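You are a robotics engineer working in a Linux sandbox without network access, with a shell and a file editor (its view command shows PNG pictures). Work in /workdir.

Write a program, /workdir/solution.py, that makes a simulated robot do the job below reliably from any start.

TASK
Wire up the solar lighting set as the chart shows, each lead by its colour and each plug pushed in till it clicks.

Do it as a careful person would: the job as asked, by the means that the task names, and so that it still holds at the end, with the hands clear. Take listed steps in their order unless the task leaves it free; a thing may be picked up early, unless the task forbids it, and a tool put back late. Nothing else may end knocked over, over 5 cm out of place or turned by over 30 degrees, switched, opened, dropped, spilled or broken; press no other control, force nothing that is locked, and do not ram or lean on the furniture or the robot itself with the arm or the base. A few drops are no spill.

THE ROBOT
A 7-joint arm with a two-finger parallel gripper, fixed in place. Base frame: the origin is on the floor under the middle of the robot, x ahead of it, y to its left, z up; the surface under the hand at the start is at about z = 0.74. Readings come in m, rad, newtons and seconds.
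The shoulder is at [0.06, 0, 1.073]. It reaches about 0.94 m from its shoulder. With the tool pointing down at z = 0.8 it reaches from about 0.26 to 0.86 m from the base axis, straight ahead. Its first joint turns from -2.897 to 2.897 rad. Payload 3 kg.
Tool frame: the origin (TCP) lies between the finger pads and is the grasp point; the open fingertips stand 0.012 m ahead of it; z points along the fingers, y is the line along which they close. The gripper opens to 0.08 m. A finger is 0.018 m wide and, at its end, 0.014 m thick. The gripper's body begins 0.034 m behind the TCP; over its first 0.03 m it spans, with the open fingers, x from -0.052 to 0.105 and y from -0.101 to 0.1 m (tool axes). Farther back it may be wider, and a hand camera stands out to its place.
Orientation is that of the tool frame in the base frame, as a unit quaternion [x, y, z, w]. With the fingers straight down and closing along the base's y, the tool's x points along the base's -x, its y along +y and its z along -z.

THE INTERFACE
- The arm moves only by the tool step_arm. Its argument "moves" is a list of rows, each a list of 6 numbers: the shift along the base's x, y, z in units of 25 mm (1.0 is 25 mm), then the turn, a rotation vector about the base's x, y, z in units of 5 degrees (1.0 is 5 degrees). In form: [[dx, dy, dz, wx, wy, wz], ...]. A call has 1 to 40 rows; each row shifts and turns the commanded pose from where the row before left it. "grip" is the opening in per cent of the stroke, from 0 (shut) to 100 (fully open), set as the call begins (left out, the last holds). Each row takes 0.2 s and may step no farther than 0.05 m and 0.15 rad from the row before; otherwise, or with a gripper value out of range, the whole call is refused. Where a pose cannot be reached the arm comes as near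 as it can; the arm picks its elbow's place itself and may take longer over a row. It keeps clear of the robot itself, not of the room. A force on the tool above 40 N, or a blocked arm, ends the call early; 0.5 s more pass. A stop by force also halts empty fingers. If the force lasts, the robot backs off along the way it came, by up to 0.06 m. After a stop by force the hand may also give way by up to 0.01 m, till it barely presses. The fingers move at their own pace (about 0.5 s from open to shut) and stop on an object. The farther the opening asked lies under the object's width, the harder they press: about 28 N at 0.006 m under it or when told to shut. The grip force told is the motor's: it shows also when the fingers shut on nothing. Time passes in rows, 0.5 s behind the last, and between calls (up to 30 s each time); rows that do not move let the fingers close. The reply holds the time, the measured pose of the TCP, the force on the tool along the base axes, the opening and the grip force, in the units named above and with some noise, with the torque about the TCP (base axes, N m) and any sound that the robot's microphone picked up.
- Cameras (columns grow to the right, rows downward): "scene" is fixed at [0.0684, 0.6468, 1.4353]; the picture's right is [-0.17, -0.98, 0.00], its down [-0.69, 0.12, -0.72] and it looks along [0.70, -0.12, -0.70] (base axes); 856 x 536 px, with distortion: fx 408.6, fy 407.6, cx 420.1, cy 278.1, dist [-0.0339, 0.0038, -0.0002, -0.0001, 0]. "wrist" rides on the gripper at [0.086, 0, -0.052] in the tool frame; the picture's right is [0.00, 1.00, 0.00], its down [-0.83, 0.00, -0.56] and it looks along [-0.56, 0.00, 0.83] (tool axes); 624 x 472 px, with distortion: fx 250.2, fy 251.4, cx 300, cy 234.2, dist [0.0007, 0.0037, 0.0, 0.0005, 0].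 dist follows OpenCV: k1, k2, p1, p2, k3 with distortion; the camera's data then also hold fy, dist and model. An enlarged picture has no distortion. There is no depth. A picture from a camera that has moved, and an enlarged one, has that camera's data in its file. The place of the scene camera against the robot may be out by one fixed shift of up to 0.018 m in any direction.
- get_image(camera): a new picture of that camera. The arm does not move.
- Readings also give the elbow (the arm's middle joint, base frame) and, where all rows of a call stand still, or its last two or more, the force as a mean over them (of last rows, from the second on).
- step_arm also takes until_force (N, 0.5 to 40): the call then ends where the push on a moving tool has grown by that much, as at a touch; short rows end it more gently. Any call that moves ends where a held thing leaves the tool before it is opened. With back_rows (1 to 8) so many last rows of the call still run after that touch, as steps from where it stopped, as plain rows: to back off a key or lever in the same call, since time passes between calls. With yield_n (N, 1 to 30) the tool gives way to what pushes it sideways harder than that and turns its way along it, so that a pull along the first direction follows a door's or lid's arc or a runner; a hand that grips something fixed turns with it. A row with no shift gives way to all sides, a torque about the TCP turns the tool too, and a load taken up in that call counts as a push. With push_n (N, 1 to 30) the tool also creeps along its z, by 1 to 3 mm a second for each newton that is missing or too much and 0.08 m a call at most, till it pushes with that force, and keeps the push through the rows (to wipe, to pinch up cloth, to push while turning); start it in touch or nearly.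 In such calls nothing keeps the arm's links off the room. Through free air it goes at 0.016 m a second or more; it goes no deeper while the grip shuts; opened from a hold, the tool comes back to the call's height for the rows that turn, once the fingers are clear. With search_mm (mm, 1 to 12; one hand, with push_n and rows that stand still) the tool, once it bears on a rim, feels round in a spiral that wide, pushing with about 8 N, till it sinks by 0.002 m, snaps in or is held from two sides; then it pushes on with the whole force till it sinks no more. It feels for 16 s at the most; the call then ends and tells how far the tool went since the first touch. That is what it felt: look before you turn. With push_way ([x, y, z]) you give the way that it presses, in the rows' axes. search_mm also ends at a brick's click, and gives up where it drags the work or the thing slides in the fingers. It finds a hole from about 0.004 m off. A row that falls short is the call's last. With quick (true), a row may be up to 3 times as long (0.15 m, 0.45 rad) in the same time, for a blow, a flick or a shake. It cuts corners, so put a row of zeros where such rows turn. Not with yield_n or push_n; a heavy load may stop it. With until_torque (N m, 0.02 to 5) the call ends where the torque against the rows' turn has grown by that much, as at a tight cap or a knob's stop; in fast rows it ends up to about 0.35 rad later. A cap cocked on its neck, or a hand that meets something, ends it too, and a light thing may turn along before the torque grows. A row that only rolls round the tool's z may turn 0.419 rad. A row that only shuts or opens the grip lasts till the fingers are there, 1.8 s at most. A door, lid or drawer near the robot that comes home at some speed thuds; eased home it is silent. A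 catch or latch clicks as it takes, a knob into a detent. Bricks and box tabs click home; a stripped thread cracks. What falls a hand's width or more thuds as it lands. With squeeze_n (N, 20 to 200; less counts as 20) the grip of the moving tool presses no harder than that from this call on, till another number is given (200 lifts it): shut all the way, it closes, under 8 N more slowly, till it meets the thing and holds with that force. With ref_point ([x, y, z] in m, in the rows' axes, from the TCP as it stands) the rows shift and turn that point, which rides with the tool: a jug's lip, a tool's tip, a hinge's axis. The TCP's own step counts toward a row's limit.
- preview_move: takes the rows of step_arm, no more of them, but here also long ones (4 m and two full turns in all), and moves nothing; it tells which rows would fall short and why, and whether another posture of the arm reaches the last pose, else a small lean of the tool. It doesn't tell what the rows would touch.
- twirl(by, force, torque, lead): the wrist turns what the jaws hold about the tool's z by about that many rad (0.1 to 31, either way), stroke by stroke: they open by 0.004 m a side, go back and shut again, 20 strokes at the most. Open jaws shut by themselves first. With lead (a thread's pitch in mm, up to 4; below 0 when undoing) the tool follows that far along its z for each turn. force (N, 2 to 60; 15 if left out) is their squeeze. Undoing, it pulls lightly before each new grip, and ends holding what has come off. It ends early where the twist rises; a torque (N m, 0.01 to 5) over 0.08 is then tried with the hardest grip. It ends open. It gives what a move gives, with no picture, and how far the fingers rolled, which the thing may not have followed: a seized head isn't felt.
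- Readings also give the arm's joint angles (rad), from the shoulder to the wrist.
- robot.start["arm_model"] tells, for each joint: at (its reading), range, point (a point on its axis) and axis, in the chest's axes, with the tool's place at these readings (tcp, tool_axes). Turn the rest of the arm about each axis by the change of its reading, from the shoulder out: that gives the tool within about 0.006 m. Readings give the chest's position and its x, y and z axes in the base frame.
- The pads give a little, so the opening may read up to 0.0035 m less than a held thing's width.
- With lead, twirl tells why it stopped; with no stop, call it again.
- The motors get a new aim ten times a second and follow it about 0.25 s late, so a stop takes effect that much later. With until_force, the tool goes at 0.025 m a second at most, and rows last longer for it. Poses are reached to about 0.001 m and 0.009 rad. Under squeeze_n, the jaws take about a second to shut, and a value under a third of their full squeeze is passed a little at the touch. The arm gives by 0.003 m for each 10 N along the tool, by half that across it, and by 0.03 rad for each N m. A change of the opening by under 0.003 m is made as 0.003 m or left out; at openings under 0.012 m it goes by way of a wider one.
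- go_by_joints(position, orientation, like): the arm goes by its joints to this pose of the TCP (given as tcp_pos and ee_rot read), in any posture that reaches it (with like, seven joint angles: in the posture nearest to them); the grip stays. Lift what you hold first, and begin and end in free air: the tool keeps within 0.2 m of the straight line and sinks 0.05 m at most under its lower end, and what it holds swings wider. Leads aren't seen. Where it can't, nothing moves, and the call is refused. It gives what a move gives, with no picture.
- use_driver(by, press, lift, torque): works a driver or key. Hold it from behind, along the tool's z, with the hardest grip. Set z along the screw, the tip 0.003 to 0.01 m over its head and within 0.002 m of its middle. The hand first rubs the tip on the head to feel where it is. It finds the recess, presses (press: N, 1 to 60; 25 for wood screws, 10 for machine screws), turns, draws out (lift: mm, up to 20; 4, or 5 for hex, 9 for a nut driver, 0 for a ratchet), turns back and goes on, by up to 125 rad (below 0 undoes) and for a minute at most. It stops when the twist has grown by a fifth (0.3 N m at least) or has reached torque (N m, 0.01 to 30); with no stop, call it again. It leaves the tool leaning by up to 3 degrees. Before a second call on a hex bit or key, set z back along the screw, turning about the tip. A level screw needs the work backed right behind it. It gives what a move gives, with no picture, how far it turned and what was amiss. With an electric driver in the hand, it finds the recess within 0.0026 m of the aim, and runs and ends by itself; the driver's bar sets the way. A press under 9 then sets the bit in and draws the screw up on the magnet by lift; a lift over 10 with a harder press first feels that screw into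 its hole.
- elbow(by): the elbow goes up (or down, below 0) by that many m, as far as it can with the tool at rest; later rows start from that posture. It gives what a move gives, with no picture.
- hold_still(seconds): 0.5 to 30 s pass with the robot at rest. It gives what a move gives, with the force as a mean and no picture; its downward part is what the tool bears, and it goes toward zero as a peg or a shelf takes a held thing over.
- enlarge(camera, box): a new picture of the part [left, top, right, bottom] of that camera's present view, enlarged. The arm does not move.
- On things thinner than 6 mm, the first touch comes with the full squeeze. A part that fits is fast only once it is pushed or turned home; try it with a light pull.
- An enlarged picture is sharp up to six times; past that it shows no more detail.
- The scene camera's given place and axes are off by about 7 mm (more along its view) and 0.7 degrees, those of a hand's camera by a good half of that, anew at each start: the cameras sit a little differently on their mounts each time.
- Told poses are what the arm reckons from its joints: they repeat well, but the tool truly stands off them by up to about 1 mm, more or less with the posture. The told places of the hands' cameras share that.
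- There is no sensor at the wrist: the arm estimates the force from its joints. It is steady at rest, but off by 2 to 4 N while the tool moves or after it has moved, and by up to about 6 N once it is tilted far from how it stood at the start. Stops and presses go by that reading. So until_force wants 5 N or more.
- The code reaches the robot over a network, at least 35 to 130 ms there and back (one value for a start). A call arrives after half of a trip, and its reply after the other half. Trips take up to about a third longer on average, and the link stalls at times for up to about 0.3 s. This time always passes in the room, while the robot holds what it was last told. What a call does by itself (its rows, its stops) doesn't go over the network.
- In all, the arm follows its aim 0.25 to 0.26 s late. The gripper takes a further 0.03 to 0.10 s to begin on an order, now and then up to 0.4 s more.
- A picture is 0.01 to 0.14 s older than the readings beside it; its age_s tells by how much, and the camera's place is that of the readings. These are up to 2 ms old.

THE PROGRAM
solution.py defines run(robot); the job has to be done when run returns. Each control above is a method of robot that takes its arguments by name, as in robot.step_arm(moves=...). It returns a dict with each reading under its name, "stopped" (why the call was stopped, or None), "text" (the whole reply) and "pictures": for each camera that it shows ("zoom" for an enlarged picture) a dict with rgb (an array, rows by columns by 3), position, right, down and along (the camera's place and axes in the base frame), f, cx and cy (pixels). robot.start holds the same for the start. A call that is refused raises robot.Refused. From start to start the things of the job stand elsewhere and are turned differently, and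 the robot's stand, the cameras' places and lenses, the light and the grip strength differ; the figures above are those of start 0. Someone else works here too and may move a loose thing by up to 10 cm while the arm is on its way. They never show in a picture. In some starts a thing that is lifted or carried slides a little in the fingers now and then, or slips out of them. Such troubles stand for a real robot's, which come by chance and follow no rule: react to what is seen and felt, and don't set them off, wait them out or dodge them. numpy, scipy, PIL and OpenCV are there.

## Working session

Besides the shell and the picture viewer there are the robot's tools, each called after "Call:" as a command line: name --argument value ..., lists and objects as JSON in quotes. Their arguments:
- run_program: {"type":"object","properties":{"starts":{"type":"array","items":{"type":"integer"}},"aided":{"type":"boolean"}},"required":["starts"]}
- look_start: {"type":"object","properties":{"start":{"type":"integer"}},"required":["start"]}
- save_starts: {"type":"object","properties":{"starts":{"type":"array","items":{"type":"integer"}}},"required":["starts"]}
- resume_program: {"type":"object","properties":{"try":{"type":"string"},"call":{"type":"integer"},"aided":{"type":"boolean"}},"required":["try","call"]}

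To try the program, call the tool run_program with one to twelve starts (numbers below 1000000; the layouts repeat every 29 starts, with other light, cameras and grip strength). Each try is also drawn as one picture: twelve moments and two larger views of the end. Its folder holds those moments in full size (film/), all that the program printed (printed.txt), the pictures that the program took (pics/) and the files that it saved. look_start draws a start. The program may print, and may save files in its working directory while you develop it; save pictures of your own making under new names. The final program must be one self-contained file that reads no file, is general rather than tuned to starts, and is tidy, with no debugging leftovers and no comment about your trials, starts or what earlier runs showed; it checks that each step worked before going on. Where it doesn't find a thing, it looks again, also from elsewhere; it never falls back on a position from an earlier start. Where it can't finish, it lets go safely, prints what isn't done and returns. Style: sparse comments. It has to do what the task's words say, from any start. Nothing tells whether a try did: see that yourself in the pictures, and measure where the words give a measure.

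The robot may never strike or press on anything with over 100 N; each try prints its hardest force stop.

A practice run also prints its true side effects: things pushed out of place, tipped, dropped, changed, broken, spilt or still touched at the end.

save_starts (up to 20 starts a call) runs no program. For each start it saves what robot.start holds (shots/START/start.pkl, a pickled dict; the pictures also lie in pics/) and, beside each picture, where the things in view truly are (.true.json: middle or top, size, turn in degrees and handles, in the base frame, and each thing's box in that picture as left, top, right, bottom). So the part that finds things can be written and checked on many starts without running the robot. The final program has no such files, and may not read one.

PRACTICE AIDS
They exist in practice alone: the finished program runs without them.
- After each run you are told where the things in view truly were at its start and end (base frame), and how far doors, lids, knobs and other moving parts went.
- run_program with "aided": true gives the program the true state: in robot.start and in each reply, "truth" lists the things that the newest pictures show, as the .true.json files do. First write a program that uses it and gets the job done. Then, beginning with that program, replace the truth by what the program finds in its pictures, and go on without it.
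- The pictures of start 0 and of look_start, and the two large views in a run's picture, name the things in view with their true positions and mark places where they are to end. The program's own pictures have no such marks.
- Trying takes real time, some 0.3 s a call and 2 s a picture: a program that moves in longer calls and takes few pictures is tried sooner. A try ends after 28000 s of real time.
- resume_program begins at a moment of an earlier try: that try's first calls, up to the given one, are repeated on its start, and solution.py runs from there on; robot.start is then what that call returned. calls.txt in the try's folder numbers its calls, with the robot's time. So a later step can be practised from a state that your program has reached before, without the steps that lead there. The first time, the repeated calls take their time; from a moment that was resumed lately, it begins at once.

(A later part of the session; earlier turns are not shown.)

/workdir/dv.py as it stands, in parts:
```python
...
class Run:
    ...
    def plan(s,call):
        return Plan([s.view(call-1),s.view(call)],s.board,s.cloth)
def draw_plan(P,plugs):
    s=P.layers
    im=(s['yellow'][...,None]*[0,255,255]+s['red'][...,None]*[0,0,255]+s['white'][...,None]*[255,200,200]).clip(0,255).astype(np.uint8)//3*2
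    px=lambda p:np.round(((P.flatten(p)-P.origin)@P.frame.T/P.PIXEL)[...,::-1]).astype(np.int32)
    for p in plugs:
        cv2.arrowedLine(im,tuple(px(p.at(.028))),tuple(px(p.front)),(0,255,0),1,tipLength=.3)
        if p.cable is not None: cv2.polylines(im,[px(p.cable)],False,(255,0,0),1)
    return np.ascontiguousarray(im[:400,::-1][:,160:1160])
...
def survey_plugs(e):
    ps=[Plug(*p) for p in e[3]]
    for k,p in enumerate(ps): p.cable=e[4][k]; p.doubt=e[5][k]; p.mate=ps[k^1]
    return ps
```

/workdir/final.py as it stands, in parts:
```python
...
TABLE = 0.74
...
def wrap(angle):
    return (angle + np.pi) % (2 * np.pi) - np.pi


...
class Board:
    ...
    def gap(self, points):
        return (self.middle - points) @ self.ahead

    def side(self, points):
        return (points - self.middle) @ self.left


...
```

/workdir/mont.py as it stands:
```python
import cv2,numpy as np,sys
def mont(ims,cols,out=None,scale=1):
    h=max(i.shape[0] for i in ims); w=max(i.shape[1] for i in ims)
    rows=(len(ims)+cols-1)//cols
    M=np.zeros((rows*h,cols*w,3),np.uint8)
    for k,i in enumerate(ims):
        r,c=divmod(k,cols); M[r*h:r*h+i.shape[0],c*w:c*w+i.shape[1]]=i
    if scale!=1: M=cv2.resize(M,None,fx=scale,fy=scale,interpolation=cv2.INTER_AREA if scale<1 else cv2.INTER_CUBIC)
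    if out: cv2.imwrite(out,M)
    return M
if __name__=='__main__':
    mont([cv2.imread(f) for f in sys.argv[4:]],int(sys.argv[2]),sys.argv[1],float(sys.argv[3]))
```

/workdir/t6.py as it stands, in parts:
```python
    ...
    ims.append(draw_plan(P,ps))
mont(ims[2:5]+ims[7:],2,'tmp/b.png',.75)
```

Call:
run_program --starts '[0,1,17,18]' --aided true

```text
start 0: the program ran to its end; ended at 308 s after 215 calls; force stops 0; side effects: none; picture: runs/013_start0/film.png
truly, at the start (base frame, m): yellow lead middle [0.515, -0.214, 0.743]; yellow plug middle [0.61, -0.155, 0.746], turned -78.0 degrees; yellow plug middle [0.626, -0.233, 0.746], turned -79.0 degrees; yellow lead middle [0.526, 0.265, 0.743]; yellow plug middle [0.634, 0.297, 0.746], turned -95.0 degrees; yellow plug middle [0.628, 0.217, 0.746], turned -95.0 degrees; red lead middle [0.526, 0.118, 0.743]; red plug middle [0.639, 0.117, 0.746], turned -112.0 degrees; red plug middle [0.609, 0.042, 0.746], turned -112.0 degrees; white lead middle [0.486, -0.28, 0.745]; white plug middle [0.596, -0.295, 0.747], turned -118.0 degrees; white plug middle [0.562, -0.366, 0.746], turned -121.0 degrees; white lead middle [0.565, -0.107, 0.743]; white plug middle [0.662, -0.064, 0.746], turned -79.0 degrees; white plug middle [0.678, -0.142, 0.746], turned -79.0 degrees
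truly, at the end (base frame, m): yellow lead middle [0.6, 0.024, 0.75]; yellow plug middle [0.726, 0.118, 0.779], turned -90.0 degrees; yellow plug middle [0.611, -0.146, 0.747], turned -161.0 degrees; yellow lead middle [0.623, 0.201, 0.76]; yellow plug middle [0.726, 0.245, 0.78], turned -90.0 degrees; yellow plug middle [0.726, 0.162, 0.78], turned -90.0 degrees; red lead middle [0.64, -0.051, 0.768]; red plug middle [0.726, -0.01, 0.78], turned -90.0 degrees; red plug middle [0.726, -0.16, 0.78], turned -91.0 degrees; white lead middle [0.623, -0.326, 0.76]; white plug middle [0.726, -0.292, 0.78], turned -90.0 degrees; white plug middle [0.726, -0.365, 0.78], turned -90.0 degrees; white lead middle [0.636, -0.133, 0.762]; white plug middle [0.726, -0.06, 0.78], turned -90.0 degrees; white plug middle [0.726, -0.248, 0.78], turned -91.0 degrees
                                                                                                                                                                                                                                                                                                                                                                                                                                                                                                                                                                                                                                                                                                                                                                                                                                                                                                                                                                                                                                                                                                                                                                                                                                                                                                                                                                                                                                                                                                                                                                                                 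                                                                                                                                                                                                                                                                                                                                                                                                                                                                                                                                                                                                                                                                                                                                                                                                                                                                                                                                        
END seated [0, 1, 2, 4, 5, 6, 7, 8, 9] calls 215 real 527

start 1: the program ran to its end; ended at 670 s after 425 calls; force stops 1, the hardest at 40 N; side effects: none; picture: runs/013_start1/film.png
truly, at the start (base frame, m): yellow lead middle [0.495, -0.288, 0.745]; yellow plug middle [0.599, -0.257, 0.746], turned 116.0 degrees; yellow plug middle [0.574, -0.324, 0.748], turned 54.0 degrees; yellow lead middle [0.521, 0.18, 0.743]; yellow plug middle [0.632, 0.16, 0.746], turned -121.0 degrees; yellow plug middle [0.591, 0.091, 0.746], turned -121.0 degrees; red lead middle [0.561, -0.114, 0.744]; red plug middle [0.662, -0.081, 0.746], turned -91.0 degrees; red plug middle [0.669, -0.13, 0.746], turned -81.0 degrees; white lead middle [0.49, -0.489, 0.743]; white plug middle [0.559, -0.4, 0.746], turned -59.0 degrees; white plug middle [0.6, -0.468, 0.746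], turned -59.0 degrees; white lead middle [0.539, -0.166, 0.743]; white plug middle [0.643, -0.113, 0.746], turned -80.0 degrees; white plug middle [0.644, -0.192, 0.746], turned -83.0 degrees
truly, at the end (base frame, m): yellow lead middle [0.699, -0.051, 0.764]; yellow plug middle [0.724, 0.018, 0.78], turned 90.0 degrees; yellow plug middle [0.726, -0.06, 0.78], turned 90.0 degrees; yellow lead middle [0.623, 0.102, 0.759]; yellow plug middle [0.726, 0.145, 0.78], turned -90.0 degrees; yellow plug middle [0.726, 0.062, 0.78], turned -90.0 degrees; red lead middle [0.577, -0.265, 0.752]; red plug middle [0.567, -0.147, 0.747], turned -32.0 degrees; red plug middle [0.726, -0.26, 0.78], turned -90.0 degrees; white lead middle [0.623, -0.425, 0.758]; white plug middle [0.725, -0.392, 0.779], turned -90.0 degrees; white plug middle [0.726, -0.465, 0.78], turned -90.0 degrees; white lead middle [0.63, -0.253, 0.758]; white plug middle [0.726, -0.16, 0.78], turned -90.0 degrees; white plug middle [0.726, -0.348, 0.78], turned -90.0 degrees; wiring chart middle [0.96, -0.143, 0.873], turned -88.0 degrees
                                                                                                                                                                                                                                                                                                                                                                                                                                                                                                                                                                                                                                                                                                                                                                                                                                                                                                                                                                                                                                                                                                                                                                                                                                                                                                                           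                                                                                                                                                                                                                                                                                                                                                                                                                                                                                                                                                                                                                                                                                                                                                                                                                                                                                                                                                                                                                                                                                                                                                                                                             
END seated [0, 1, 2, 3, 5, 6, 7, 8, 9] calls 425 real 1056

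start 17: the program ran to its end; ended at 521 s after 332 calls; force stops 0; side effects: none; picture: runs/013_start17/film.png
truly, at the start (base frame, m): yellow lead middle [0.449, -0.252, 0.745]; yellow plug middle [0.565, -0.2, 0.746], turned -75.0 degrees; yellow plug middle [0.537, -0.27, 0.748], turned -73.0 degrees; yellow lead middle [0.507, -0.013, 0.744]; yellow plug middle [0.617, 0.028, 0.746], turned -86.0 degrees; yellow plug middle [0.609, -0.051, 0.746], turned -89.0 degrees; red lead middle [0.556, -0.025, 0.744]; red plug middle [0.666, -0.017, 0.746], turned -104.0 degrees; red plug middle [0.648, -0.092, 0.746], turned -108.0 degrees; white lead middle [0.535, -0.345, 0.743]; white plug middle [0.647, -0.345, 0.746], turned -110.0 degrees; white plug middle [0.619, -0.419, 0.746], turned -111.0 degrees; white lead middle [0.495, -0.137, 0.744]; white plug middle [0.635, -0.152, 0.746], turned -110.0 degrees; white plug middle [0.492, -0.264, 0.747], turned -156.0 degrees
truly, at the end (base frame, m): yellow lead middle [0.549, -0.372, 0.746]; yellow plug middle [0.652, -0.299, 0.747], turned -74.0 degrees; yellow plug middle [0.64, -0.381, 0.747], turned -55.0 degrees; yellow lead middle [0.623, 0.052, 0.759]; yellow plug middle [0.726, 0.095, 0.78], turned -90.0 degrees; yellow plug middle [0.726, 0.012, 0.78], turned -90.0 degrees; red lead middle [0.627, -0.229, 0.759]; red plug middle [0.726, -0.16, 0.78], turned -90.0 degrees; red plug middle [0.726, -0.31, 0.78], turned -90.0 degrees; white lead middle [0.581, -0.376, 0.753]; white plug middle [0.726, -0.442, 0.78], turned -90.0 degrees; white plug middle [0.509, -0.388, 0.747], turned -134.0 degrees; white lead middle [0.63, -0.302, 0.76]; white plug middle [0.726, -0.21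, 0.78], turned -90.0 degrees; white plug middle [0.726, -0.398, 0.78], turned -90.0 degrees; wiring chart middle [0.945, -0.179, 0.873], turned -88.0 degrees
                                                                                                                                                                                                                                                                                                                                                                                                                                                                                                                                                                                                                                                                                                                                                                                                                                                                                                                                                                                                                                                                                                                                                                                                                                                                                                                                                                                                                                                                                                                                                                                                                                                                                                                                                                                                                                                                                                                                                                                                                                                                                                                                                                                                                                                                                                                                 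                                                                                                                                                                                                              
END seated [0, 1, 4, 5, 6, 7, 8] calls 332 real 888

start 18: the program ran to its end; ended at 352 s after 231 calls; force stops 0; side effects: none; picture: runs/013_start18/film.png
truly, at the start (base frame, m): yellow lead middle [0.528, -0.367, 0.743]; yellow plug middle [0.631, -0.323, 0.746], turned -87.0 degrees; yellow plug middle [0.635, -0.402, 0.746], turned -87.0 degrees; yellow lead middle [0.487, 0.035, 0.743]; yellow plug middle [0.581, 0.097, 0.746], turned -77.0 degrees; yellow plug middle [0.598, 0.019, 0.746], turned -77.0 degrees; red lead middle [0.581, -0.037, 0.743]; red plug middle [0.685, 0.012, 0.746], turned -89.0 degrees; red plug middle [0.686, -0.067, 0.746], turned -89.0 degrees; white lead middle [0.462, -0.471, 0.743]; white plug middle [0.569, -0.437, 0.746], turned -93.0 degrees; white plug middle [0.564, -0.517, 0.746], turned -93.0 degrees; white lead middle [0.566, -0.235, 0.743]; white plug middle [0.669, -0.19, 0.746], turned -87.0 degrees; white plug middle [0.673, -0.27, 0.746], turned -87.0 degrees
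truly, at the end (base frame, m): yellow lead middle [0.623, -0.078, 0.759]; yellow plug middle [0.726, -0.032, 0.78], turned -90.0 degrees; yellow plug middle [0.726, -0.11, 0.78], turned -90.0 degrees; yellow lead middle [0.623, 0.052, 0.761]; yellow plug middle [0.726, 0.095, 0.78], turned -90.0 degrees; yellow plug middle [0.726, 0.012, 0.78], turned -90.0 degrees; red lead middle [0.626, -0.239, 0.759]; red plug middle [0.726, -0.16, 0.78], turned -89.0 degrees; red plug middle [0.726, -0.31, 0.78], turned -90.0 degrees; white lead middle [0.623, -0.477, 0.76]; white plug middle [0.726, -0.442, 0.78], turned -90.0 degrees; white plug middle [0.726, -0.515, 0.78], turned -90.0 degrees; white lead middle [0.631, -0.298, 0.759]; white plug middle [0.726, -0.21, 0.78], turned -89.0 degrees; white plug middle [0.726, -0.398, 0.78], turned -90.0 degrees
                                                                                                                                                                                                                                                                                                                                                                                                                                                                                                                                                                                                                                                                                                                                                                                                                                                                                                                                                                                                                                                                                                                                                                                                                                                                                                                                                                                                                                                                                                                                                                                              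                                                                                                                                                                                                                                                                                                                                                                                                                                                                                                                                                                                                                                                                                                                                                                                                                                                                                                                                        
END seated [0, 1, 2, 3, 4, 5, 6, 7, 8, 9] calls 231 real 599
```

```bash
cd /workdir && cat > lg.sh <<'E'
#!/bin/bash
# compact log
grep -v '^ *$' runs/$1/printed.txt | sed -e 's/stopped in row [0-9]*: the force on the tool changed by as much as was aske/TOUCH/' -e 's/step_arm //' -e 's/stopped=None //' -e 's/heard=None //' -e 's/  fit \(#[0-9]*\) [A-Z]\[[^]]*\] ->/ fit \1/' | grep -v -e 'heard=snap' -e 'pick #[0-9]* True' | cut -c1-170
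E
chmod +x lg.sh; ./lg.sh 013_start0 | tail -22; echo; ./lg.sh 013_start1 | grep -v 'fit #[0-9]* [A-Z]\[g[12][0-9]\.' | cut -c1-120
```

```text
 fit #147 R[g19.8 s-114.2 z42.9 y1.2 p0.8] q=0.80 err(fwd 0.5 lat -0.2 z 0.6 yaw 0.3) tilt 91
  insert #150 6 True R[g-0.7 s-114.7 z40.1 y-0.0 p-0.4] [-1.9 -3.3 -5.1]
survey #155 t=224 seated=0156789 n=10 
 fit #160 R[g92.8 s149.4 z6.2 y62.5 p0.0] q=0.99 err(fwd -0.7 lat -0.9 z -0.8 yaw 0.6) tilt 90
 fit #165 R[g20.8 s35.5 z40.8 y1.3 p-0.6] q=0.79 err(fwd 0.3 lat 0.6 z 1.0 yaw 0.4) tilt 90
  insert #168 4 True R[g-1.3 s35.1 z39.6 y0.2 p-0.5] [-2.4 -1.9 -2.2]
survey #173 t=251 seated=01456789 n=10 
  DRAW #180 g187 s-120 y3 by g40 s0
survey #183 t=267 seated=01456789 n=10 
 fit #188 Y[g155.2 s-113.0 z6.7 y6.5 p-0.8] q=0.63 err(fwd -1.8 lat -0.4 z -0.1 yaw 0.5) tilt 90
 fit #193 Y[g20.1 s164.6 z40.2 y2.6 p0.9] q=0.70 err(fwd -0.1 lat 1.3 z 1.0 yaw 2.7) tilt 91
  insert #196 2 True Y[g-0.5 s163.1 z38.8 y0.2 p-0.3] [ 1.  -3.4 -5.2]
   #199 F=[4.3, -1.2, -2.2] w=0.0799 REACH
   #202 F=[1.9, -1.4, -1.1] w=0.0799 REACH
   #205 F=[1.8, -3.0, -1.4] w=0.0799 REACH
   #209 F=[3.3, -2.5, -1.2] w=0.0799 REACH
survey #211 t=304 seated=012456789 n=10 HIDDEN W[g42.9 s-24.2 z6.5 y-16.0 p0.0] HIDDEN W[g35.2 s-218.4 z6.5 y-42.5 p0.0]
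  UNREACHABLE #212
  UNREACHABLE #213
  UNREACHABLE #214
  UNREACHABLE #215
END seated [0, 1, 2, 4, 5, 6, 7, 8, 9] calls 215 real 527

board [ 0.7404 -0.1451  0.74  ] 0.06 mount [ -0.9266 -44.8189 -85.6306   6.153    4.633   -3.4419] cloth [75. 95. 77.] #
survey #29 t=38 seated= n=10 
 fit #34 Y[g136.9 s230.2 z7.5 y-30.8 p-0.6] q=0.99 err(fwd -1.9 lat 1.2 z 1.7 yaw 0.2) tilt 90
  insert #42 1 True Y[g0.0 s207.4 z39.5 y-0.1 p-0.0] [-1.3 -1.1  2.9]
survey #47 t=63 seated=1 n=10 
 fit #52 Y[g72.9 s322.6 z8.1 y16.7 p-0.1] q=0.99 err(fwd -0.3 lat 1.1 z 1.2 yaw -0.2) tilt 90
  insert #60 0 True Y[g-0.1 s290.6 z41.1 y-0.2 p0.4] [-3.8  1.3  0.8]
survey #65 t=89 seated=01 n=10 
 fit #70 W[g169.8 s-247.7 z8.6 y31.1 p-0.1] q=0.95 err(fwd -1.7 lat -0.1 z 2.6 yaw 0.2) tilt 90
  insert #78 8 True W[g1.1 s-246.6 z40.8 y0.2 p0.5] [-3.  -0.1 -0.1]
survey #83 t=116 seated=018 n=10 
 fit #88 W[g88.9 s-350.4 z8.5 y-20.5 p-0.6] q=0.96 err(fwd -1.0 lat 0.6 z 1.7 yaw 0.5) tilt 90
  insert #96 9 True W[g1.0 s-319.9 z41.3 y-0.3 p0.3] [ 0.2 -0.9  1.3]
survey #101 t=143 seated=0189 n=10 
 fit #106 Y[g127.8 s-105.0 z7.6 y25.6 p-0.4] q=0.99 err(fwd -0.3 lat 0.2 z 1.7 yaw 179.6) tilt 90
  insert #114 2 True Y[g-0.6 s163.4 z40.1 y-0.1 p0.5] [-3.9 -0.3 -1.6]
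   #117 F=[0.3, 0.9, 1.5] w=0.0802 REACH
   #120 F=[-0.3, -0.6, 1.8] w=0.0802 REACH
   #123 F=[-1.6, 0.8, 2.0] w=0.0802 REACH
   #127 F=[-0.8, 1.1, 0.3] w=0.0802 REACH
survey #129 t=182 seated=0128 n=8 
  UNREACHABLE #130
  UNREACHABLE #131
  UNREACHABLE #132
  UNREACHABLE #133
  UNREACHABLE #134
  UNREACHABLE #135
   #137 stopped=stopped in row 9: the force on the tool passed its limit at 40 N (the  F=[-1.8, 1.5, 2.6] w=0.0213 
  BLOCKED #137 [0.0709 0.1855 0.0029 0.0017 0.522  0.0037] [0.305, 0.791, -0.236, 1.819, 2.473, 0.087, -2.255]
  DRAW #139 g129 s-53 y-1 by g15 s-37
survey #151 t=210 seated=0128 n=10 HIDDEN W[g9.2 s-343.4 z6.5 y-4.7 p0.0]
  DRAW #158 g107 s-102 y50 by g15 s37
survey #170 t=239 seated=0128 n=10 HIDDEN W[g11.2 s-341.7 z6.5 y-4.7 p0.0]
 fit #175 Y[g164.0 s-109.8 z8.6 y-134.4 p2.9] q=0.89 err(fwd -1.6 lat 0.2 z 0.8 yaw 179.6) tilt 93
   #176 F=[0.3, 1.6, 0.6] w=0.0213 REACH
  BLOCKED #176 [-0.002  -0.0036  0.134   0.4974 -0.1384 -0.0097] [2.534, -0.389, -2.859, 2.066, -0.768, 0.84, 2.065]
  pick #176 False w=0.0213
   #179 F=[0.1, 0.5, 0.5] w=0.0255 REACH
survey #192 t=278 seated=0128 n=10 HIDDEN W[g9.6 s-344.2 z6.5 y-4.7 p0.0]
 fit #197 Y[g164.7 s-110.0 z9.1 y-134.5 p2.9] q=0.83 err(fwd -0.9 lat -0.1 z 1.4 yaw 179.6) tilt 93
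   #198 F=[0.5, 0.2, 1.9] w=0.0209 REACH
  BLOCKED #198 [-0.0009 -0.0006  0.1345  0.4928 -0.1424 -0.0032] [2.532, -0.387, -2.854, 2.07, -0.766, 0.836, 2.075]
  pick #198 False w=0.0209
   #201 F=[-0.2, 0.8, 1.4] w=0.0251 REACH
survey #214 t=316 seated=0128 n=10 HIDDEN W[g8.5 s-343.6 z6.5 y-4.7 p0.0]
  DRAW #221 g120 s-69 y41 by g-0 s70
survey #233 t=348 seated=0128 n=10 HIDDEN W[g9.4 s-342.6 z6.5 y-4.7 p0.0]
  BLOCKED #236 [-0.0004  0.0001  0.0036 -0.0016  0.0081 -0.0006] [1.998, -1.215, -2.477, 1.208, -0.737, 0.867, -0.332]
  DRAW #238 g93 s-339 y-4 by g37 s15
survey #250 t=377 seated=0128 n=10 HIDDEN W[g7.6 s-345.5 z6.5 y-15.0 p0.0]
   #255 heard=pop F=[1.1, 0.1, 2.1] w=0.0030 
  DRAW #257 g89 s-329 y2 by g49 s50
survey #260 t=395 seated=0128 n=10 
 fit #265 W[g45.1 s-291.2 z7.5 y-4.6 p-8.7] q=0.90 err(fwd -1.0 lat 0.8 z 1.8 yaw 0.4) tilt 82
  insert #273 9 True W[g0.1 s-319.6 z40.6 y-0.2 p0.2] [-3.7  0.5 -1.6]
survey #278 t=421 seated=01289 n=10 
 fit #283 W[g90.1 s-28.4 z7.2 y15.5 p-0.0] q=0.86 err(fwd -0.5 lat 0.4 z 0.2 yaw -0.4) tilt 90
  insert #291 7 True W[g-0.5 s-203.0 z40.8 y-0.2 p0.3] [-4.1  0.1 -0.1]
survey #296 t=448 seated=012789 n=10 
 fit #301 W[g87.8 s45.5 z7.2 y33.1 p0.1] q=0.86 err(fwd 0.1 lat 0.9 z 0.2 yaw 0.2) tilt 90
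  insert #309 5 True W[g-1.3 s-14.5 z40.7 y-0.2 p0.0] [-1.9 -0.2 -0.1]
survey #314 t=474 seated=0125789 n=10 
  BLOCKED #317 [-0.      0.0003  0.0056 -0.0057  0.0057 -0.0121] [0.211, 0.698, -0.45, 2.073, 0.834, 0.476, -1.536]
  DRAW #319 g128 s-14 y37 by g53 s129
survey #322 t=488 seated=0125789 n=10 
  DRAW #329 g115 s-5 y15 by g-0 s40
survey #332 t=504 seated=0125789 n=10 
  DRAW #339 g177 s-63 y-15 by g54 s-129
survey #342 t=521 seated=0125789 n=10 
   #345 stopped=TOUCH F=[0.5, -0.2, -0.3] w=0.0209 
  BLOCKED #345 [ 0.0021 -0.0015  0.0116 -0.0067  0.0061  0.0047] [0.192, 0.656, -0.445, 2.145, 0.82, 0.4, -0.944]
  DRAW #347 g149 s-30 y2 by g-54 s129
survey #350 t=534 seated=0125789 n=10 
   #353 stopped=TOUCH F=[-0.1, 2.6, 0.2] w=0.0213 
  BLOCKED #353 [ 0.0005 -0.0011  0.0109 -0.003   0.006  -0.0004] [0.208, 0.66, -0.457, 2.147, 0.831, 0.398, -0.93]
  DRAW #355 g148 s-30 y1 by g-54 s129
survey #358 t=546 seated=0125789 n=10 
  DRAW #365 g146 s-30 y3 by g-54 s129
survey #368 t=562 seated=0125789 n=10 
 fit #373 Y[g171.8 s24.5 z8.6 y-121.5 p0.2] q=0.81 err(fwd -1.6 lat -0.2 z 1.5 yaw 179.6) tilt 90
   #380 stopped=TOUCH F=[-4.3, 0.4, 1.2] w=0.0110 
  insert #383 3 False Y[g27.7 s87.3 z41.5 y0.1 p0.4] [ 0.2 -0.1  0.3]
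survey #390 t=617 seated=0125789 n=10 
 fit #395 Y[g61.5 s81.6 z7.4 y-3.0 p-0.9] q=1.00 err(fwd -0.8 lat 1.2 z 0.6 yaw -179.9) tilt 90
  insert #403 3 True Y[g-0.4 s85.3 z40.0 y-0.1 p-0.6] [-3.8  1.7 -0.8]
survey #408 t=642 seated=01235789 n=10 
 fit #413 R[g106.7 s-77.4 z6.2 y49.1 p-4.0] q=1.00 err(fwd -0.5 lat 0.1 z 0.3 yaw 0.1) tilt 86
   #420 stopped=TOUCH F=[-3.3, 1.6, -1.2] w=0.0110 
  insert #423 6 True R[g-1.2 s-114.7 z40.0 y-0.1 p-3.3] [-1.2  1.5  0.8]
END seated [0, 1, 2, 3, 5, 6, 7, 8, 9] calls 425 real 1056
```

```bash
cd /workdir && cat > sv.py <<'E'
# sv.py run idx... : survey plans
import sys
from dv import *
R=Run(sys.argv[1]); idx=[int(a) for a in sys.argv[2:]] or range(len(R.surveys))
ims=[]
for i in idx:
    e=R.surveys[i]; im=draw_plan(R.plan(e[1]),survey_plugs(e)); cv2.putText(im,'%d #%d'%(i,e[1]),(10,385),0,1,(255,255,255),2); ims.append(im)
mont(ims,3 if len(ims)>6 else 2,'tmp/b.png',.55 if len(ims)>6 else .75)
E
python3 sv.py 013_start1 0 1 2 3 4 5 6 7 8 9 10 11 12 13 14 15 16 17 18 20 22
```

```text
(no output)
```

View /workdir/tmp/b.png

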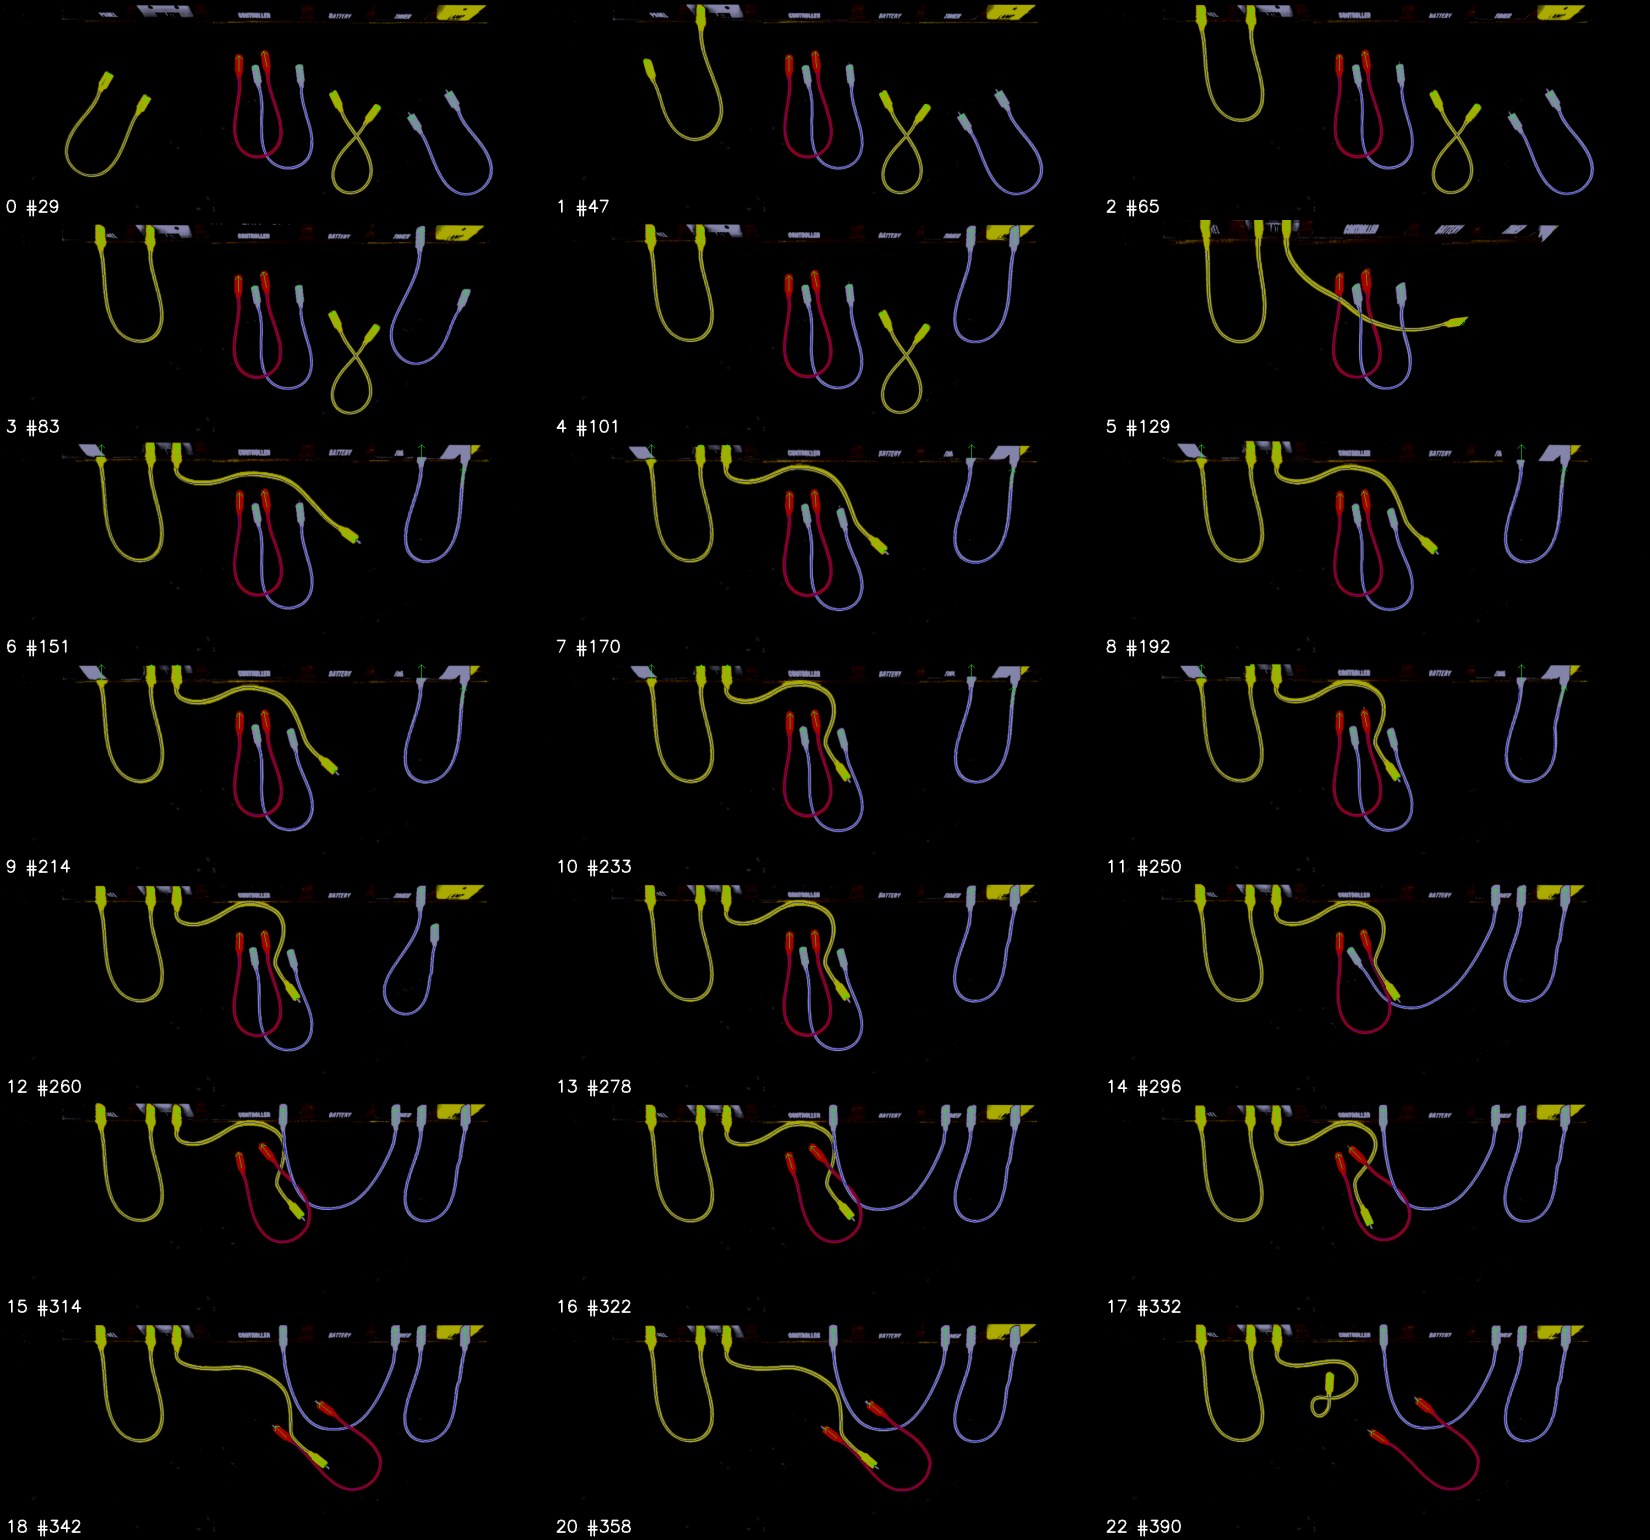

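```bash
cd /workdir && cat > jl.py <<'E'
import sys
from dv import *
R=Run(sys.argv[1]); a,b=int(sys.argv[2]),int(sys.argv[3])
for e in R.calls:
    if a<=e[1]<=b:
        r=e[3]; ax=Rotation.from_quat(r['ee_rot']).as_matrix(); y,ro,p=Rotation.from_matrix(ax*[-1,1,-1]).as_euler('ZXY'); t=np.array(r['tcp_pos'])
        print(e[1],e[2][:5],'g%.1f s%.1f z%.1f'%(R.board.gap(t)*1e3,R.board.side(t)*1e3,(t[2]-TABLE)*1e3),'y%.1f t%.1f r%.1f'%tuple(np.degrees([wrap(y-R.board.yaw),-p,ro])),np.round(r['joint angles'],2),'F',r['ft_force'],'w%.1f'%(r['gripper_width']*1e3),r.get('heard') or '', 'STOP' if r['stopped'] else '','REACH' if 'out of reach' in r['text'] else '')
E
python3 jl.py 013_start1 100 138; python3 jl.py 013_start0 184 200;  ./lg.sh 013_start17 | grep -v 'fit #' | cut -c1-120 | head -60
python3 - <<'E'
from dv import *
R=Run('013_start1')
print([e[3]['text'] for e in R.calls if e[1]==117][0])
E
```

```text
103 step_ g160.4 s-125.4 z158.2 y36.8 t-8.5 r0.0 [ 0.08  0.44 -0.56  2.03  0.13  0.82 -1.18] F [0.1, -0.9, 2.0] w79.8   
105 step_ g197.7 s-85.4 z148.1 y-22.2 t5.7 r0.2 [ 0.23  0.28 -0.66  2.34  0.37  0.51 -0.32] F [-0.7, 0.0, 1.4] w79.8   
107 step_ g149.0 s-114.6 z61.5 y25.5 t31.8 r-0.1 [-0.37  0.55 -0.1   2.1   1.34  0.49 -2.12] F [-2.9, -0.7, 1.6] w21.7   
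108 step_ g149.5 s-114.1 z16.5 y25.4 t31.7 r-0.0 [-0.4   0.66 -0.07  2.04  1.44  0.47 -2.22] F [-0.4, 0.2, 0.7] w21.7   
109 step_ g149.6 s-114.2 z16.4 y25.4 t31.6 r-0.0 [-0.4   0.66 -0.07  2.04  1.44  0.47 -2.22] F [-0.3, 0.2, 0.8] w11.8   
110 step_ g45.3 s164.6 z50.5 y-0.1 t32.6 r0.0 [ 0.21  0.74 -0.04  1.78  2.17 -0.09 -2.  ] F [-0.5, 1.5, 2.0] w11.8   
112 step_ g34.9 s164.0 z50.1 y-0.1 t32.6 r0.0 [ 0.14  0.76  0.04  1.74  2.1  -0.13 -1.98] F [-1.1, 0.6, -0.6] w11.8   
113 step_ g23.1 s163.5 z49.8 y-0.1 t32.0 r-0.1 [ 0.02  0.81  0.19  1.68  2.01 -0.22 -1.97] F [-20.8, 0.8, 2.1] w11.8 snap  
114 step_ g23.1 s163.5 z49.6 y-0.1 t32.5 r-0.1 [ 0.05  0.8   0.15  1.69  2.02 -0.19 -1.96] F [-3.9, -0.3, -1.6] w11.8   
115 step_ g22.5 s164.3 z50.7 y-0.1 t32.5 r-0.1 [ 0.04  0.8   0.16  1.69  2.02 -0.2  -1.96] F [-0.3, 1.4, 0.2] w24.7   
116 step_ g74.6 s164.5 z174.3 y-0.1 t32.5 r-0.2 [-0.27  0.5   0.52  1.89  2.19 -0.38 -2.2 ] F [1.7, 1.4, 2.1] w24.7   
117 step_ g106.2 s131.5 z215.5 y-0.1 t24.0 r0.1 [-0.3   0.44  0.37  1.75  2.85 -0.57 -2.92] F [0.3, 0.9, 1.5] w80.2   REACH
120 step_ g97.1 s188.8 z213.5 y-0.2 t24.4 r-0.1 [-0.08  0.46  0.25  1.71  2.84 -0.58 -2.79] F [-0.3, -0.6, 1.8] w80.2   REACH
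123 step_ g98.5 s46.6 z211.9 y-0.1 t25.4 r-0.1 [-0.55  0.5   0.48  1.7   2.86 -0.56 -3.11] F [-1.6, 0.8, 2.0] w80.2   REACH
126 step_ g209.0 s216.8 z212.2 y-0.1 t25.5 r-0.1 [-0.31  0.17  0.63  2.2   2.57 -0.43 -2.37] F [-0.4, 0.1, 1.8] w80.2   
127 step_ g223.6 s183.5 z237.7 y-0.2 t19.8 r0.0 [-0.56  0.15  0.75  2.14  2.84 -0.57 -2.74] F [-0.8, 1.1, 0.3] w80.2   REACH
137 step_ g58.2 s132.7 z16.3 y-0.7 t35.6 r0.2 [ 0.3   0.79 -0.24  1.82  2.47  0.09 -2.26] F [-1.8, 1.5, 2.6] w21.3  STOP 
138 step_ g58.7 s133.3 z16.2 y-0.6 t35.6 r0.2 [ 0.31  0.79 -0.24  1.82  2.48  0.09 -2.26] F [-2.1, -0.8, 1.4] w25.5   
185 step_ g206.0 s-137.4 z155.1 y32.2 t-2.7 r0.2 [-0.09  0.18 -0.26  2.35  0.02  0.65 -0.93] F [-0.3, -0.9, -1.2] w79.9   
187 step_ g213.7 s-90.5 z152.3 y-28.8 t-0.0 r0.0 [ 0.04  0.13 -0.32  2.45  0.07  0.57  0.17] F [1.2, -2.9, -0.1] w79.9   
189 step_ g177.6 s-115.2 z61.0 y6.3 t30.9 r-0.3 [-0.55  0.49  0.32  2.2   2.09  0.06 -2.49] F [1.2, -0.5, -1.0] w20.9   
190 step_ g177.8 s-114.9 z16.1 y6.3 t30.8 r-0.2 [-0.45  0.6   0.2   2.14  2.25  0.13 -2.66] F [2.8, -2.6, -1.4] w20.9   
191 step_ g177.9 s-115.0 z16.1 y6.9 t30.8 r-0.2 [-0.46  0.6   0.21  2.14  2.24  0.13 -2.66] F [3.0, -2.3, -1.3] w11.5   
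192 step_ g44.3 s163.6 z48.6 y0.3 t31.5 r-0.2 [ 0.35  0.82 -0.03  1.6   2.48 -0.24 -2.22] F [2.7, -2.3, -3.0] w11.5   
194 step_ g35.3 s163.3 z48.5 y0.3 t31.5 r-0.2 [ 0.31  0.85  0.01  1.56  2.47 -0.27 -2.22] F [3.1, -3.3, -3.2] w11.5   
195 step_ g22.3 s163.1 z48.4 y0.0 t30.9 r-0.4 [ 0.24  0.9   0.09  1.46  2.44 -0.34 -2.25] F [-15.0, -5.7, -2.1] w11.5 snap  
196 step_ g22.4 s163.0 z48.2 y0.2 t31.3 r-0.2 [ 0.25  0.89  0.08  1.48  2.44 -0.32 -2.24] F [1.0, -3.4, -5.2] w11.5   
197 step_ g22.5 s163.0 z49.1 y0.2 t31.3 r-0.2 [ 0.25  0.88  0.08  1.48  2.43 -0.32 -2.24] F [1.7, -3.1, -1.4] w24.8   
198 step_ g73.0 s163.8 z173.6 y0.2 t31.3 r-0.2 [ 0.15  0.54  0.22  1.74  2.44 -0.43 -2.26] F [1.8, -1.8, -2.7] w24.8   
199 step_ g100.6 s135.2 z208.0 y0.1 t24.8 r-0.3 [ 0.11  0.47  0.14  1.71  2.84 -0.56 -2.7 ] F [4.3, -1.2, -2.2] w79.9   REACH
   #23 F=[-0.1, 1.0, 2.7] w=0.0799 REACH
board [ 0.7393 -0.2023  0.74  ] 0.05 mount [  0.8734 -42.7136 -93.2424   2.8137   1.1865  -4.3619] cloth [68. 88. 73.] #
survey #30 t=40 seated= n=10 
   #42 stopped=TOUCH F=[-2.5, -1.9, 0.4] w=0.0115 
   #44 stopped=stopped in row 1: it sank and bears again, or is held from two sides;  F=[-2.8, -0.2, 2.9] w=0.0115 
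  insert #45 7 False W[g29.0 s-194.9 z39.7 y-0.0 p0.4] [0.6 0.  2.1]
survey #51 t=83 seated= n=10 
  insert #64 8 True W[g-1.6 s-238.8 z39.7 y0.1 p-0.2] [-0.3 -0.5 -2. ]
survey #72 t=113 seated=8 n=10 
  insert #85 5 True W[g-0.7 s-6.9 z40.7 y0.3 p-0.1] [-0.1  2.  -3.1]
survey #90 t=140 seated=58 n=10 
  DRAW #97 g173 s-215 y-9 by g65 s27
survey #100 t=156 seated=58 n=10 
  DRAW #107 g217 s-196 y-9 by g28 s28
survey #110 t=171 seated=58 n=10 
  DRAW #117 g243 s-174 y-16 by g28 s28
survey #120 t=186 seated=58 n=10 
  DRAW #127 g263 s-155 y-21 by g28 s28
survey #130 t=202 seated=58 n=10 
  DRAW #137 g143 s-178 y-37 by g-37 s-15
survey #140 t=217 seated=58 n=10 
  insert #153 7 True W[g-1.4 s-194.9 z40.6 y-0.0 p0.2] [ 1.9  1.7 -1.5]
survey #158 t=245 seated=578 n=10 
  insert #172 6 True R[g-1.1 s-106.7 z39.4 y0.0 p0.2] [-4.7  0.4  2.3]
survey #177 t=271 seated=5678 n=10 
  DRAW #184 g105 s132 y48 by g40 s0
survey #187 t=287 seated=5678 n=10 
  insert #200 4 True R[g-0.8 s43.3 z39.8 y0.2 p0.3] [0.1 1.6 1.5]
survey #205 t=315 seated=45678 n=10 
  BLOCKED #208 [ 0.0001 -0.0007  0.0032 -0.0024 -0.0002 -0.0061] [1.319, -1.122, -2.075, 2.126, -1.319, 0.85, -0.738]
  DRAW #210 g258 s-126 y47 by g-15 s37
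survey #213 t=329 seated=45678 n=10 
  insert #226 0 True Y[g-1.2 s298.2 z39.7 y0.2 p-0.1] [-0.4  2.7 -0.4]
survey #231 t=355 seated=045678 n=10 
   #238 F=[1.1, -1.8, 1.5] w=0.0211 REACH
  BLOCKED #238 [ 0.0004 -0.0009  0.0242 -0.0039 -0.0108 -0.0072] [2.55, -0.602, -2.855, 2.091, -1.295, 0.548, 2.08]
  pick #238 False w=0.0211
survey #244 t=374 seated=045678 n=10 
   #251 F=[1.6, -1.7, 1.3] w=0.0215 REACH
  BLOCKED #251 [ 0.0013  0.0002  0.0247  0.0118 -0.0068 -0.0131] [2.552, -0.602, -2.854, 2.091, -1.3, 0.55, 2.073]
  pick #251 False w=0.0215
survey #257 t=393 seated=045678 n=10 
  DRAW #264 g138 s61 y-71 by g-0 s70
survey #267 t=410 seated=045678 n=10 
  insert #280 1 True Y[g-1.2 s215.2 z39.6 y-0.5 p-0.5] [-0.7  2.2 -2.2]
survey #285 t=438 seated=0145678 n=10 
  BLOCKED #288 [-0.0006 -0.0009  0.0037 -0.0058  0.0137 -0.0069] [1.173, -1.44, -1.895, 2.115, -1.559, 1.133, -0.656]
  DRAW #290 g257 s-127 y44 by g-38 s92
survey #293 t=451 seated=0145678 n=10 
  BLOCKED #296 [ 0.0007 -0.0006  0.0042 -0.0017  0.0119 -0.0077] [1.557, -1.335, -1.99, 1.843, -1.445, 1.0, -0.03]
  DRAW #298 g142 s-113 y12 by g92 s38
survey #301 t=465 seated=0145678 n=10 
  BLOCKED #304 [-0.0003 -0.0011  0.0037 -0.0034  0.0087 -0.0056] [1.175, -1.456, -1.878, 2.08, -1.515, 1.196, -1.159]
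  DRAW #306 g263 s-137 y70 by g-0 s70
survey #309 t=480 seated=0145678 n=10 
  BLOCKED #312 [-0.0004 -0.0009  0.0039 -0.0015  0.0099 -0.0067] [1.199, -1.37, -1.929, 2.108, -1.506, 1.073, -0.688]
  DRAW #314 g257 s-131 y45 by g-38 s92
survey #318 t=495 seated=0145678 n=10 
  DRAW #324 g256 s-131 y44 by g-38 s92
survey #327 t=509 seated=0145678 n=10 
t: 169.7
tcp_pos: [0.6341, -0.0137, 0.9555]
ee_rot: [0.001, 0.978, 0.001, 0.208]
ft_force: [0.3, 0.9, 1.5]
wrist_torque: [0.13, -0.09, 0.01]
gripper_width: 0.0802
grasp_force: 0.0
joint angles: [-0.295, 0.445, 0.367, 1.747, 2.848, -0.571, -2.918]
elbow: [0.2651, -0.0321, 1.3248]
out of reach, approached as far as the arm can: row 2 (row 2: joint 5, 6 at its end (1 is at the shoulder); short by 0.015 m and 0.035 rad)
joints allow a turn about the tool's z of: [4.887, -0.698]
chest position: [0.0001, 0.0001, 1.0728]
chest axes: [[1.0, 0.0, 0.0], [0.0, 1.0, 0.0], [0.0, 0.0, 1.0]]
```

```bash
cd /workdir && python3 sv.py 013_start17 0 1 2 3 4 5 6 7 8 9 10 11 12 13 14 15 16 17 18 19 20; python3 jl.py 013_start17 35 47;  ./lg.sh 013_start17 | head -14
```

```text
36 step_ g250.0 s-50.4 z62.9 y-66.3 t28.4 r-0.3 [ 1.55 -0.68 -2.13  2.41 -1.87  0.75  2.06] F [2.5, -0.8, 0.9] w21.1   
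37 step_ g250.2 s-50.9 z17.6 y-66.3 t28.4 r-0.3 [ 1.5  -0.94 -2.11  2.37 -2.05  0.92  2.07] F [2.6, -1.3, 1.3] w21.1   
38 step_ g250.2 s-50.8 z17.8 y-66.3 t28.4 r-0.3 [ 1.5  -0.94 -2.11  2.37 -2.05  0.92  2.07] F [2.7, -1.1, 1.8] w11.5   
39 step_ g46.2 s-193.4 z50.4 y-0.1 t31.7 r-0.1 [ 1.67 -1.41 -2.07  1.55 -1.37  0.53 -0.02] F [0.4, -0.3, 1.8] w11.5   
41 step_ g36.7 s-193.1 z50.3 y-0.2 t31.6 r-0.1 [ 1.7  -1.42 -2.06  1.52 -1.36  0.54 -0.02] F [0.7, 0.0, 1.9] w11.5   
42 step_ g27.9 s-195.0 z48.0 y-0.1 t31.2 r-0.3 [ 1.73 -1.43 -2.06  1.48 -1.35  0.56 -0.03] F [-2.5, -1.9, 0.4] w11.5  STOP 
43 step_ g35.5 s-193.2 z51.9 y0.3 t31.8 r0.3 [ 1.69 -1.43 -2.05  1.51 -1.35  0.55 -0.04] F [0.5, -0.7, 1.8] w11.5   
44 step_ g25.4 s-196.5 z52.5 y3.1 t27.0 r0.2 [ 1.75 -1.43 -2.03  1.43 -1.27  0.67 -0.15] F [-2.8, -0.2, 2.9] w11.5  STOP 
45 step_ g53.9 s-195.0 z49.5 y-0.0 t31.9 r0.1 [ 1.65 -1.4  -2.07  1.58 -1.37  0.52 -0.02] F [0.6, 0.0, 2.1] w11.5   
46 step_ g84.1 s-195.5 z18.4 y-0.0 t31.8 r0.1 [ 1.6  -1.41 -2.12  1.63 -1.42  0.46 -0.  ] F [0.6, -0.3, 2.0] w11.5   
47 step_ g84.1 s-195.5 z18.4 y-0.0 t31.8 r0.1 [ 1.6  -1.41 -2.12  1.63 -1.42  0.46  0.  ] F [0.6, -0.3, 2.0] w25.5   
   #23 F=[-0.1, 1.0, 2.7] w=0.0799 REACH
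board [ 0.7393 -0.2023  0.74  ] 0.05 mount [  0.8734 -42.7136 -93.2424   2.8137   1.1865  -4.3619] cloth [68. 88. 73.] # 27
survey #30 t=40 seated= n=10 
 fit #35 W[g241.2 s-73.4 z5.7 y-66.4 p-3.2] q=0.99 err(fwd -2.1 lat 0.8 z -0.4 yaw -0.4) tilt 87
 fit #40 W[g21.1 s-192.4 z40.3 y-0.9 p1.2] q=0.31 err(fwd -1.2 lat 1.5 z 0.0 yaw -0.8) tilt 90
   #42 stopped=TOUCH F=[-2.5, -1.9, 0.4] w=0.0115 
   #44 stopped=stopped in row 1: it sank and bears again, or is held from two sides;  F=[-2.8, -0.2, 2.9] w=0.0115 
  insert #45 7 False W[g29.0 s-194.9 z39.7 y-0.0 p0.4] [0.6 0.  2.1]
survey #51 t=83 seated= n=10 
 fit #56 W[g78.0 s-146.3 z6.1 y-19.1 p-0.3] q=0.97 err(fwd -0.7 lat 1.2 z -0.8 yaw -0.1) tilt 90
 fit #61 W[g20.0 s-238.4 z41.9 y0.7 p2.7] q=0.67 err(fwd 1.0 lat 1.1 z 0.2 yaw -0.2) tilt 91
  insert #64 8 True W[g-1.6 s-238.8 z39.7 y0.1 p-0.2] [-0.3 -0.5 -2. ]
survey #72 t=113 seated=8 n=10 
 fit #77 W[g98.2 s51.0 z7.0 y57.7 p0.1] q=0.93 err(fwd -0.2 lat 1.3 z -0.0 yaw -0.3) tilt 90
```

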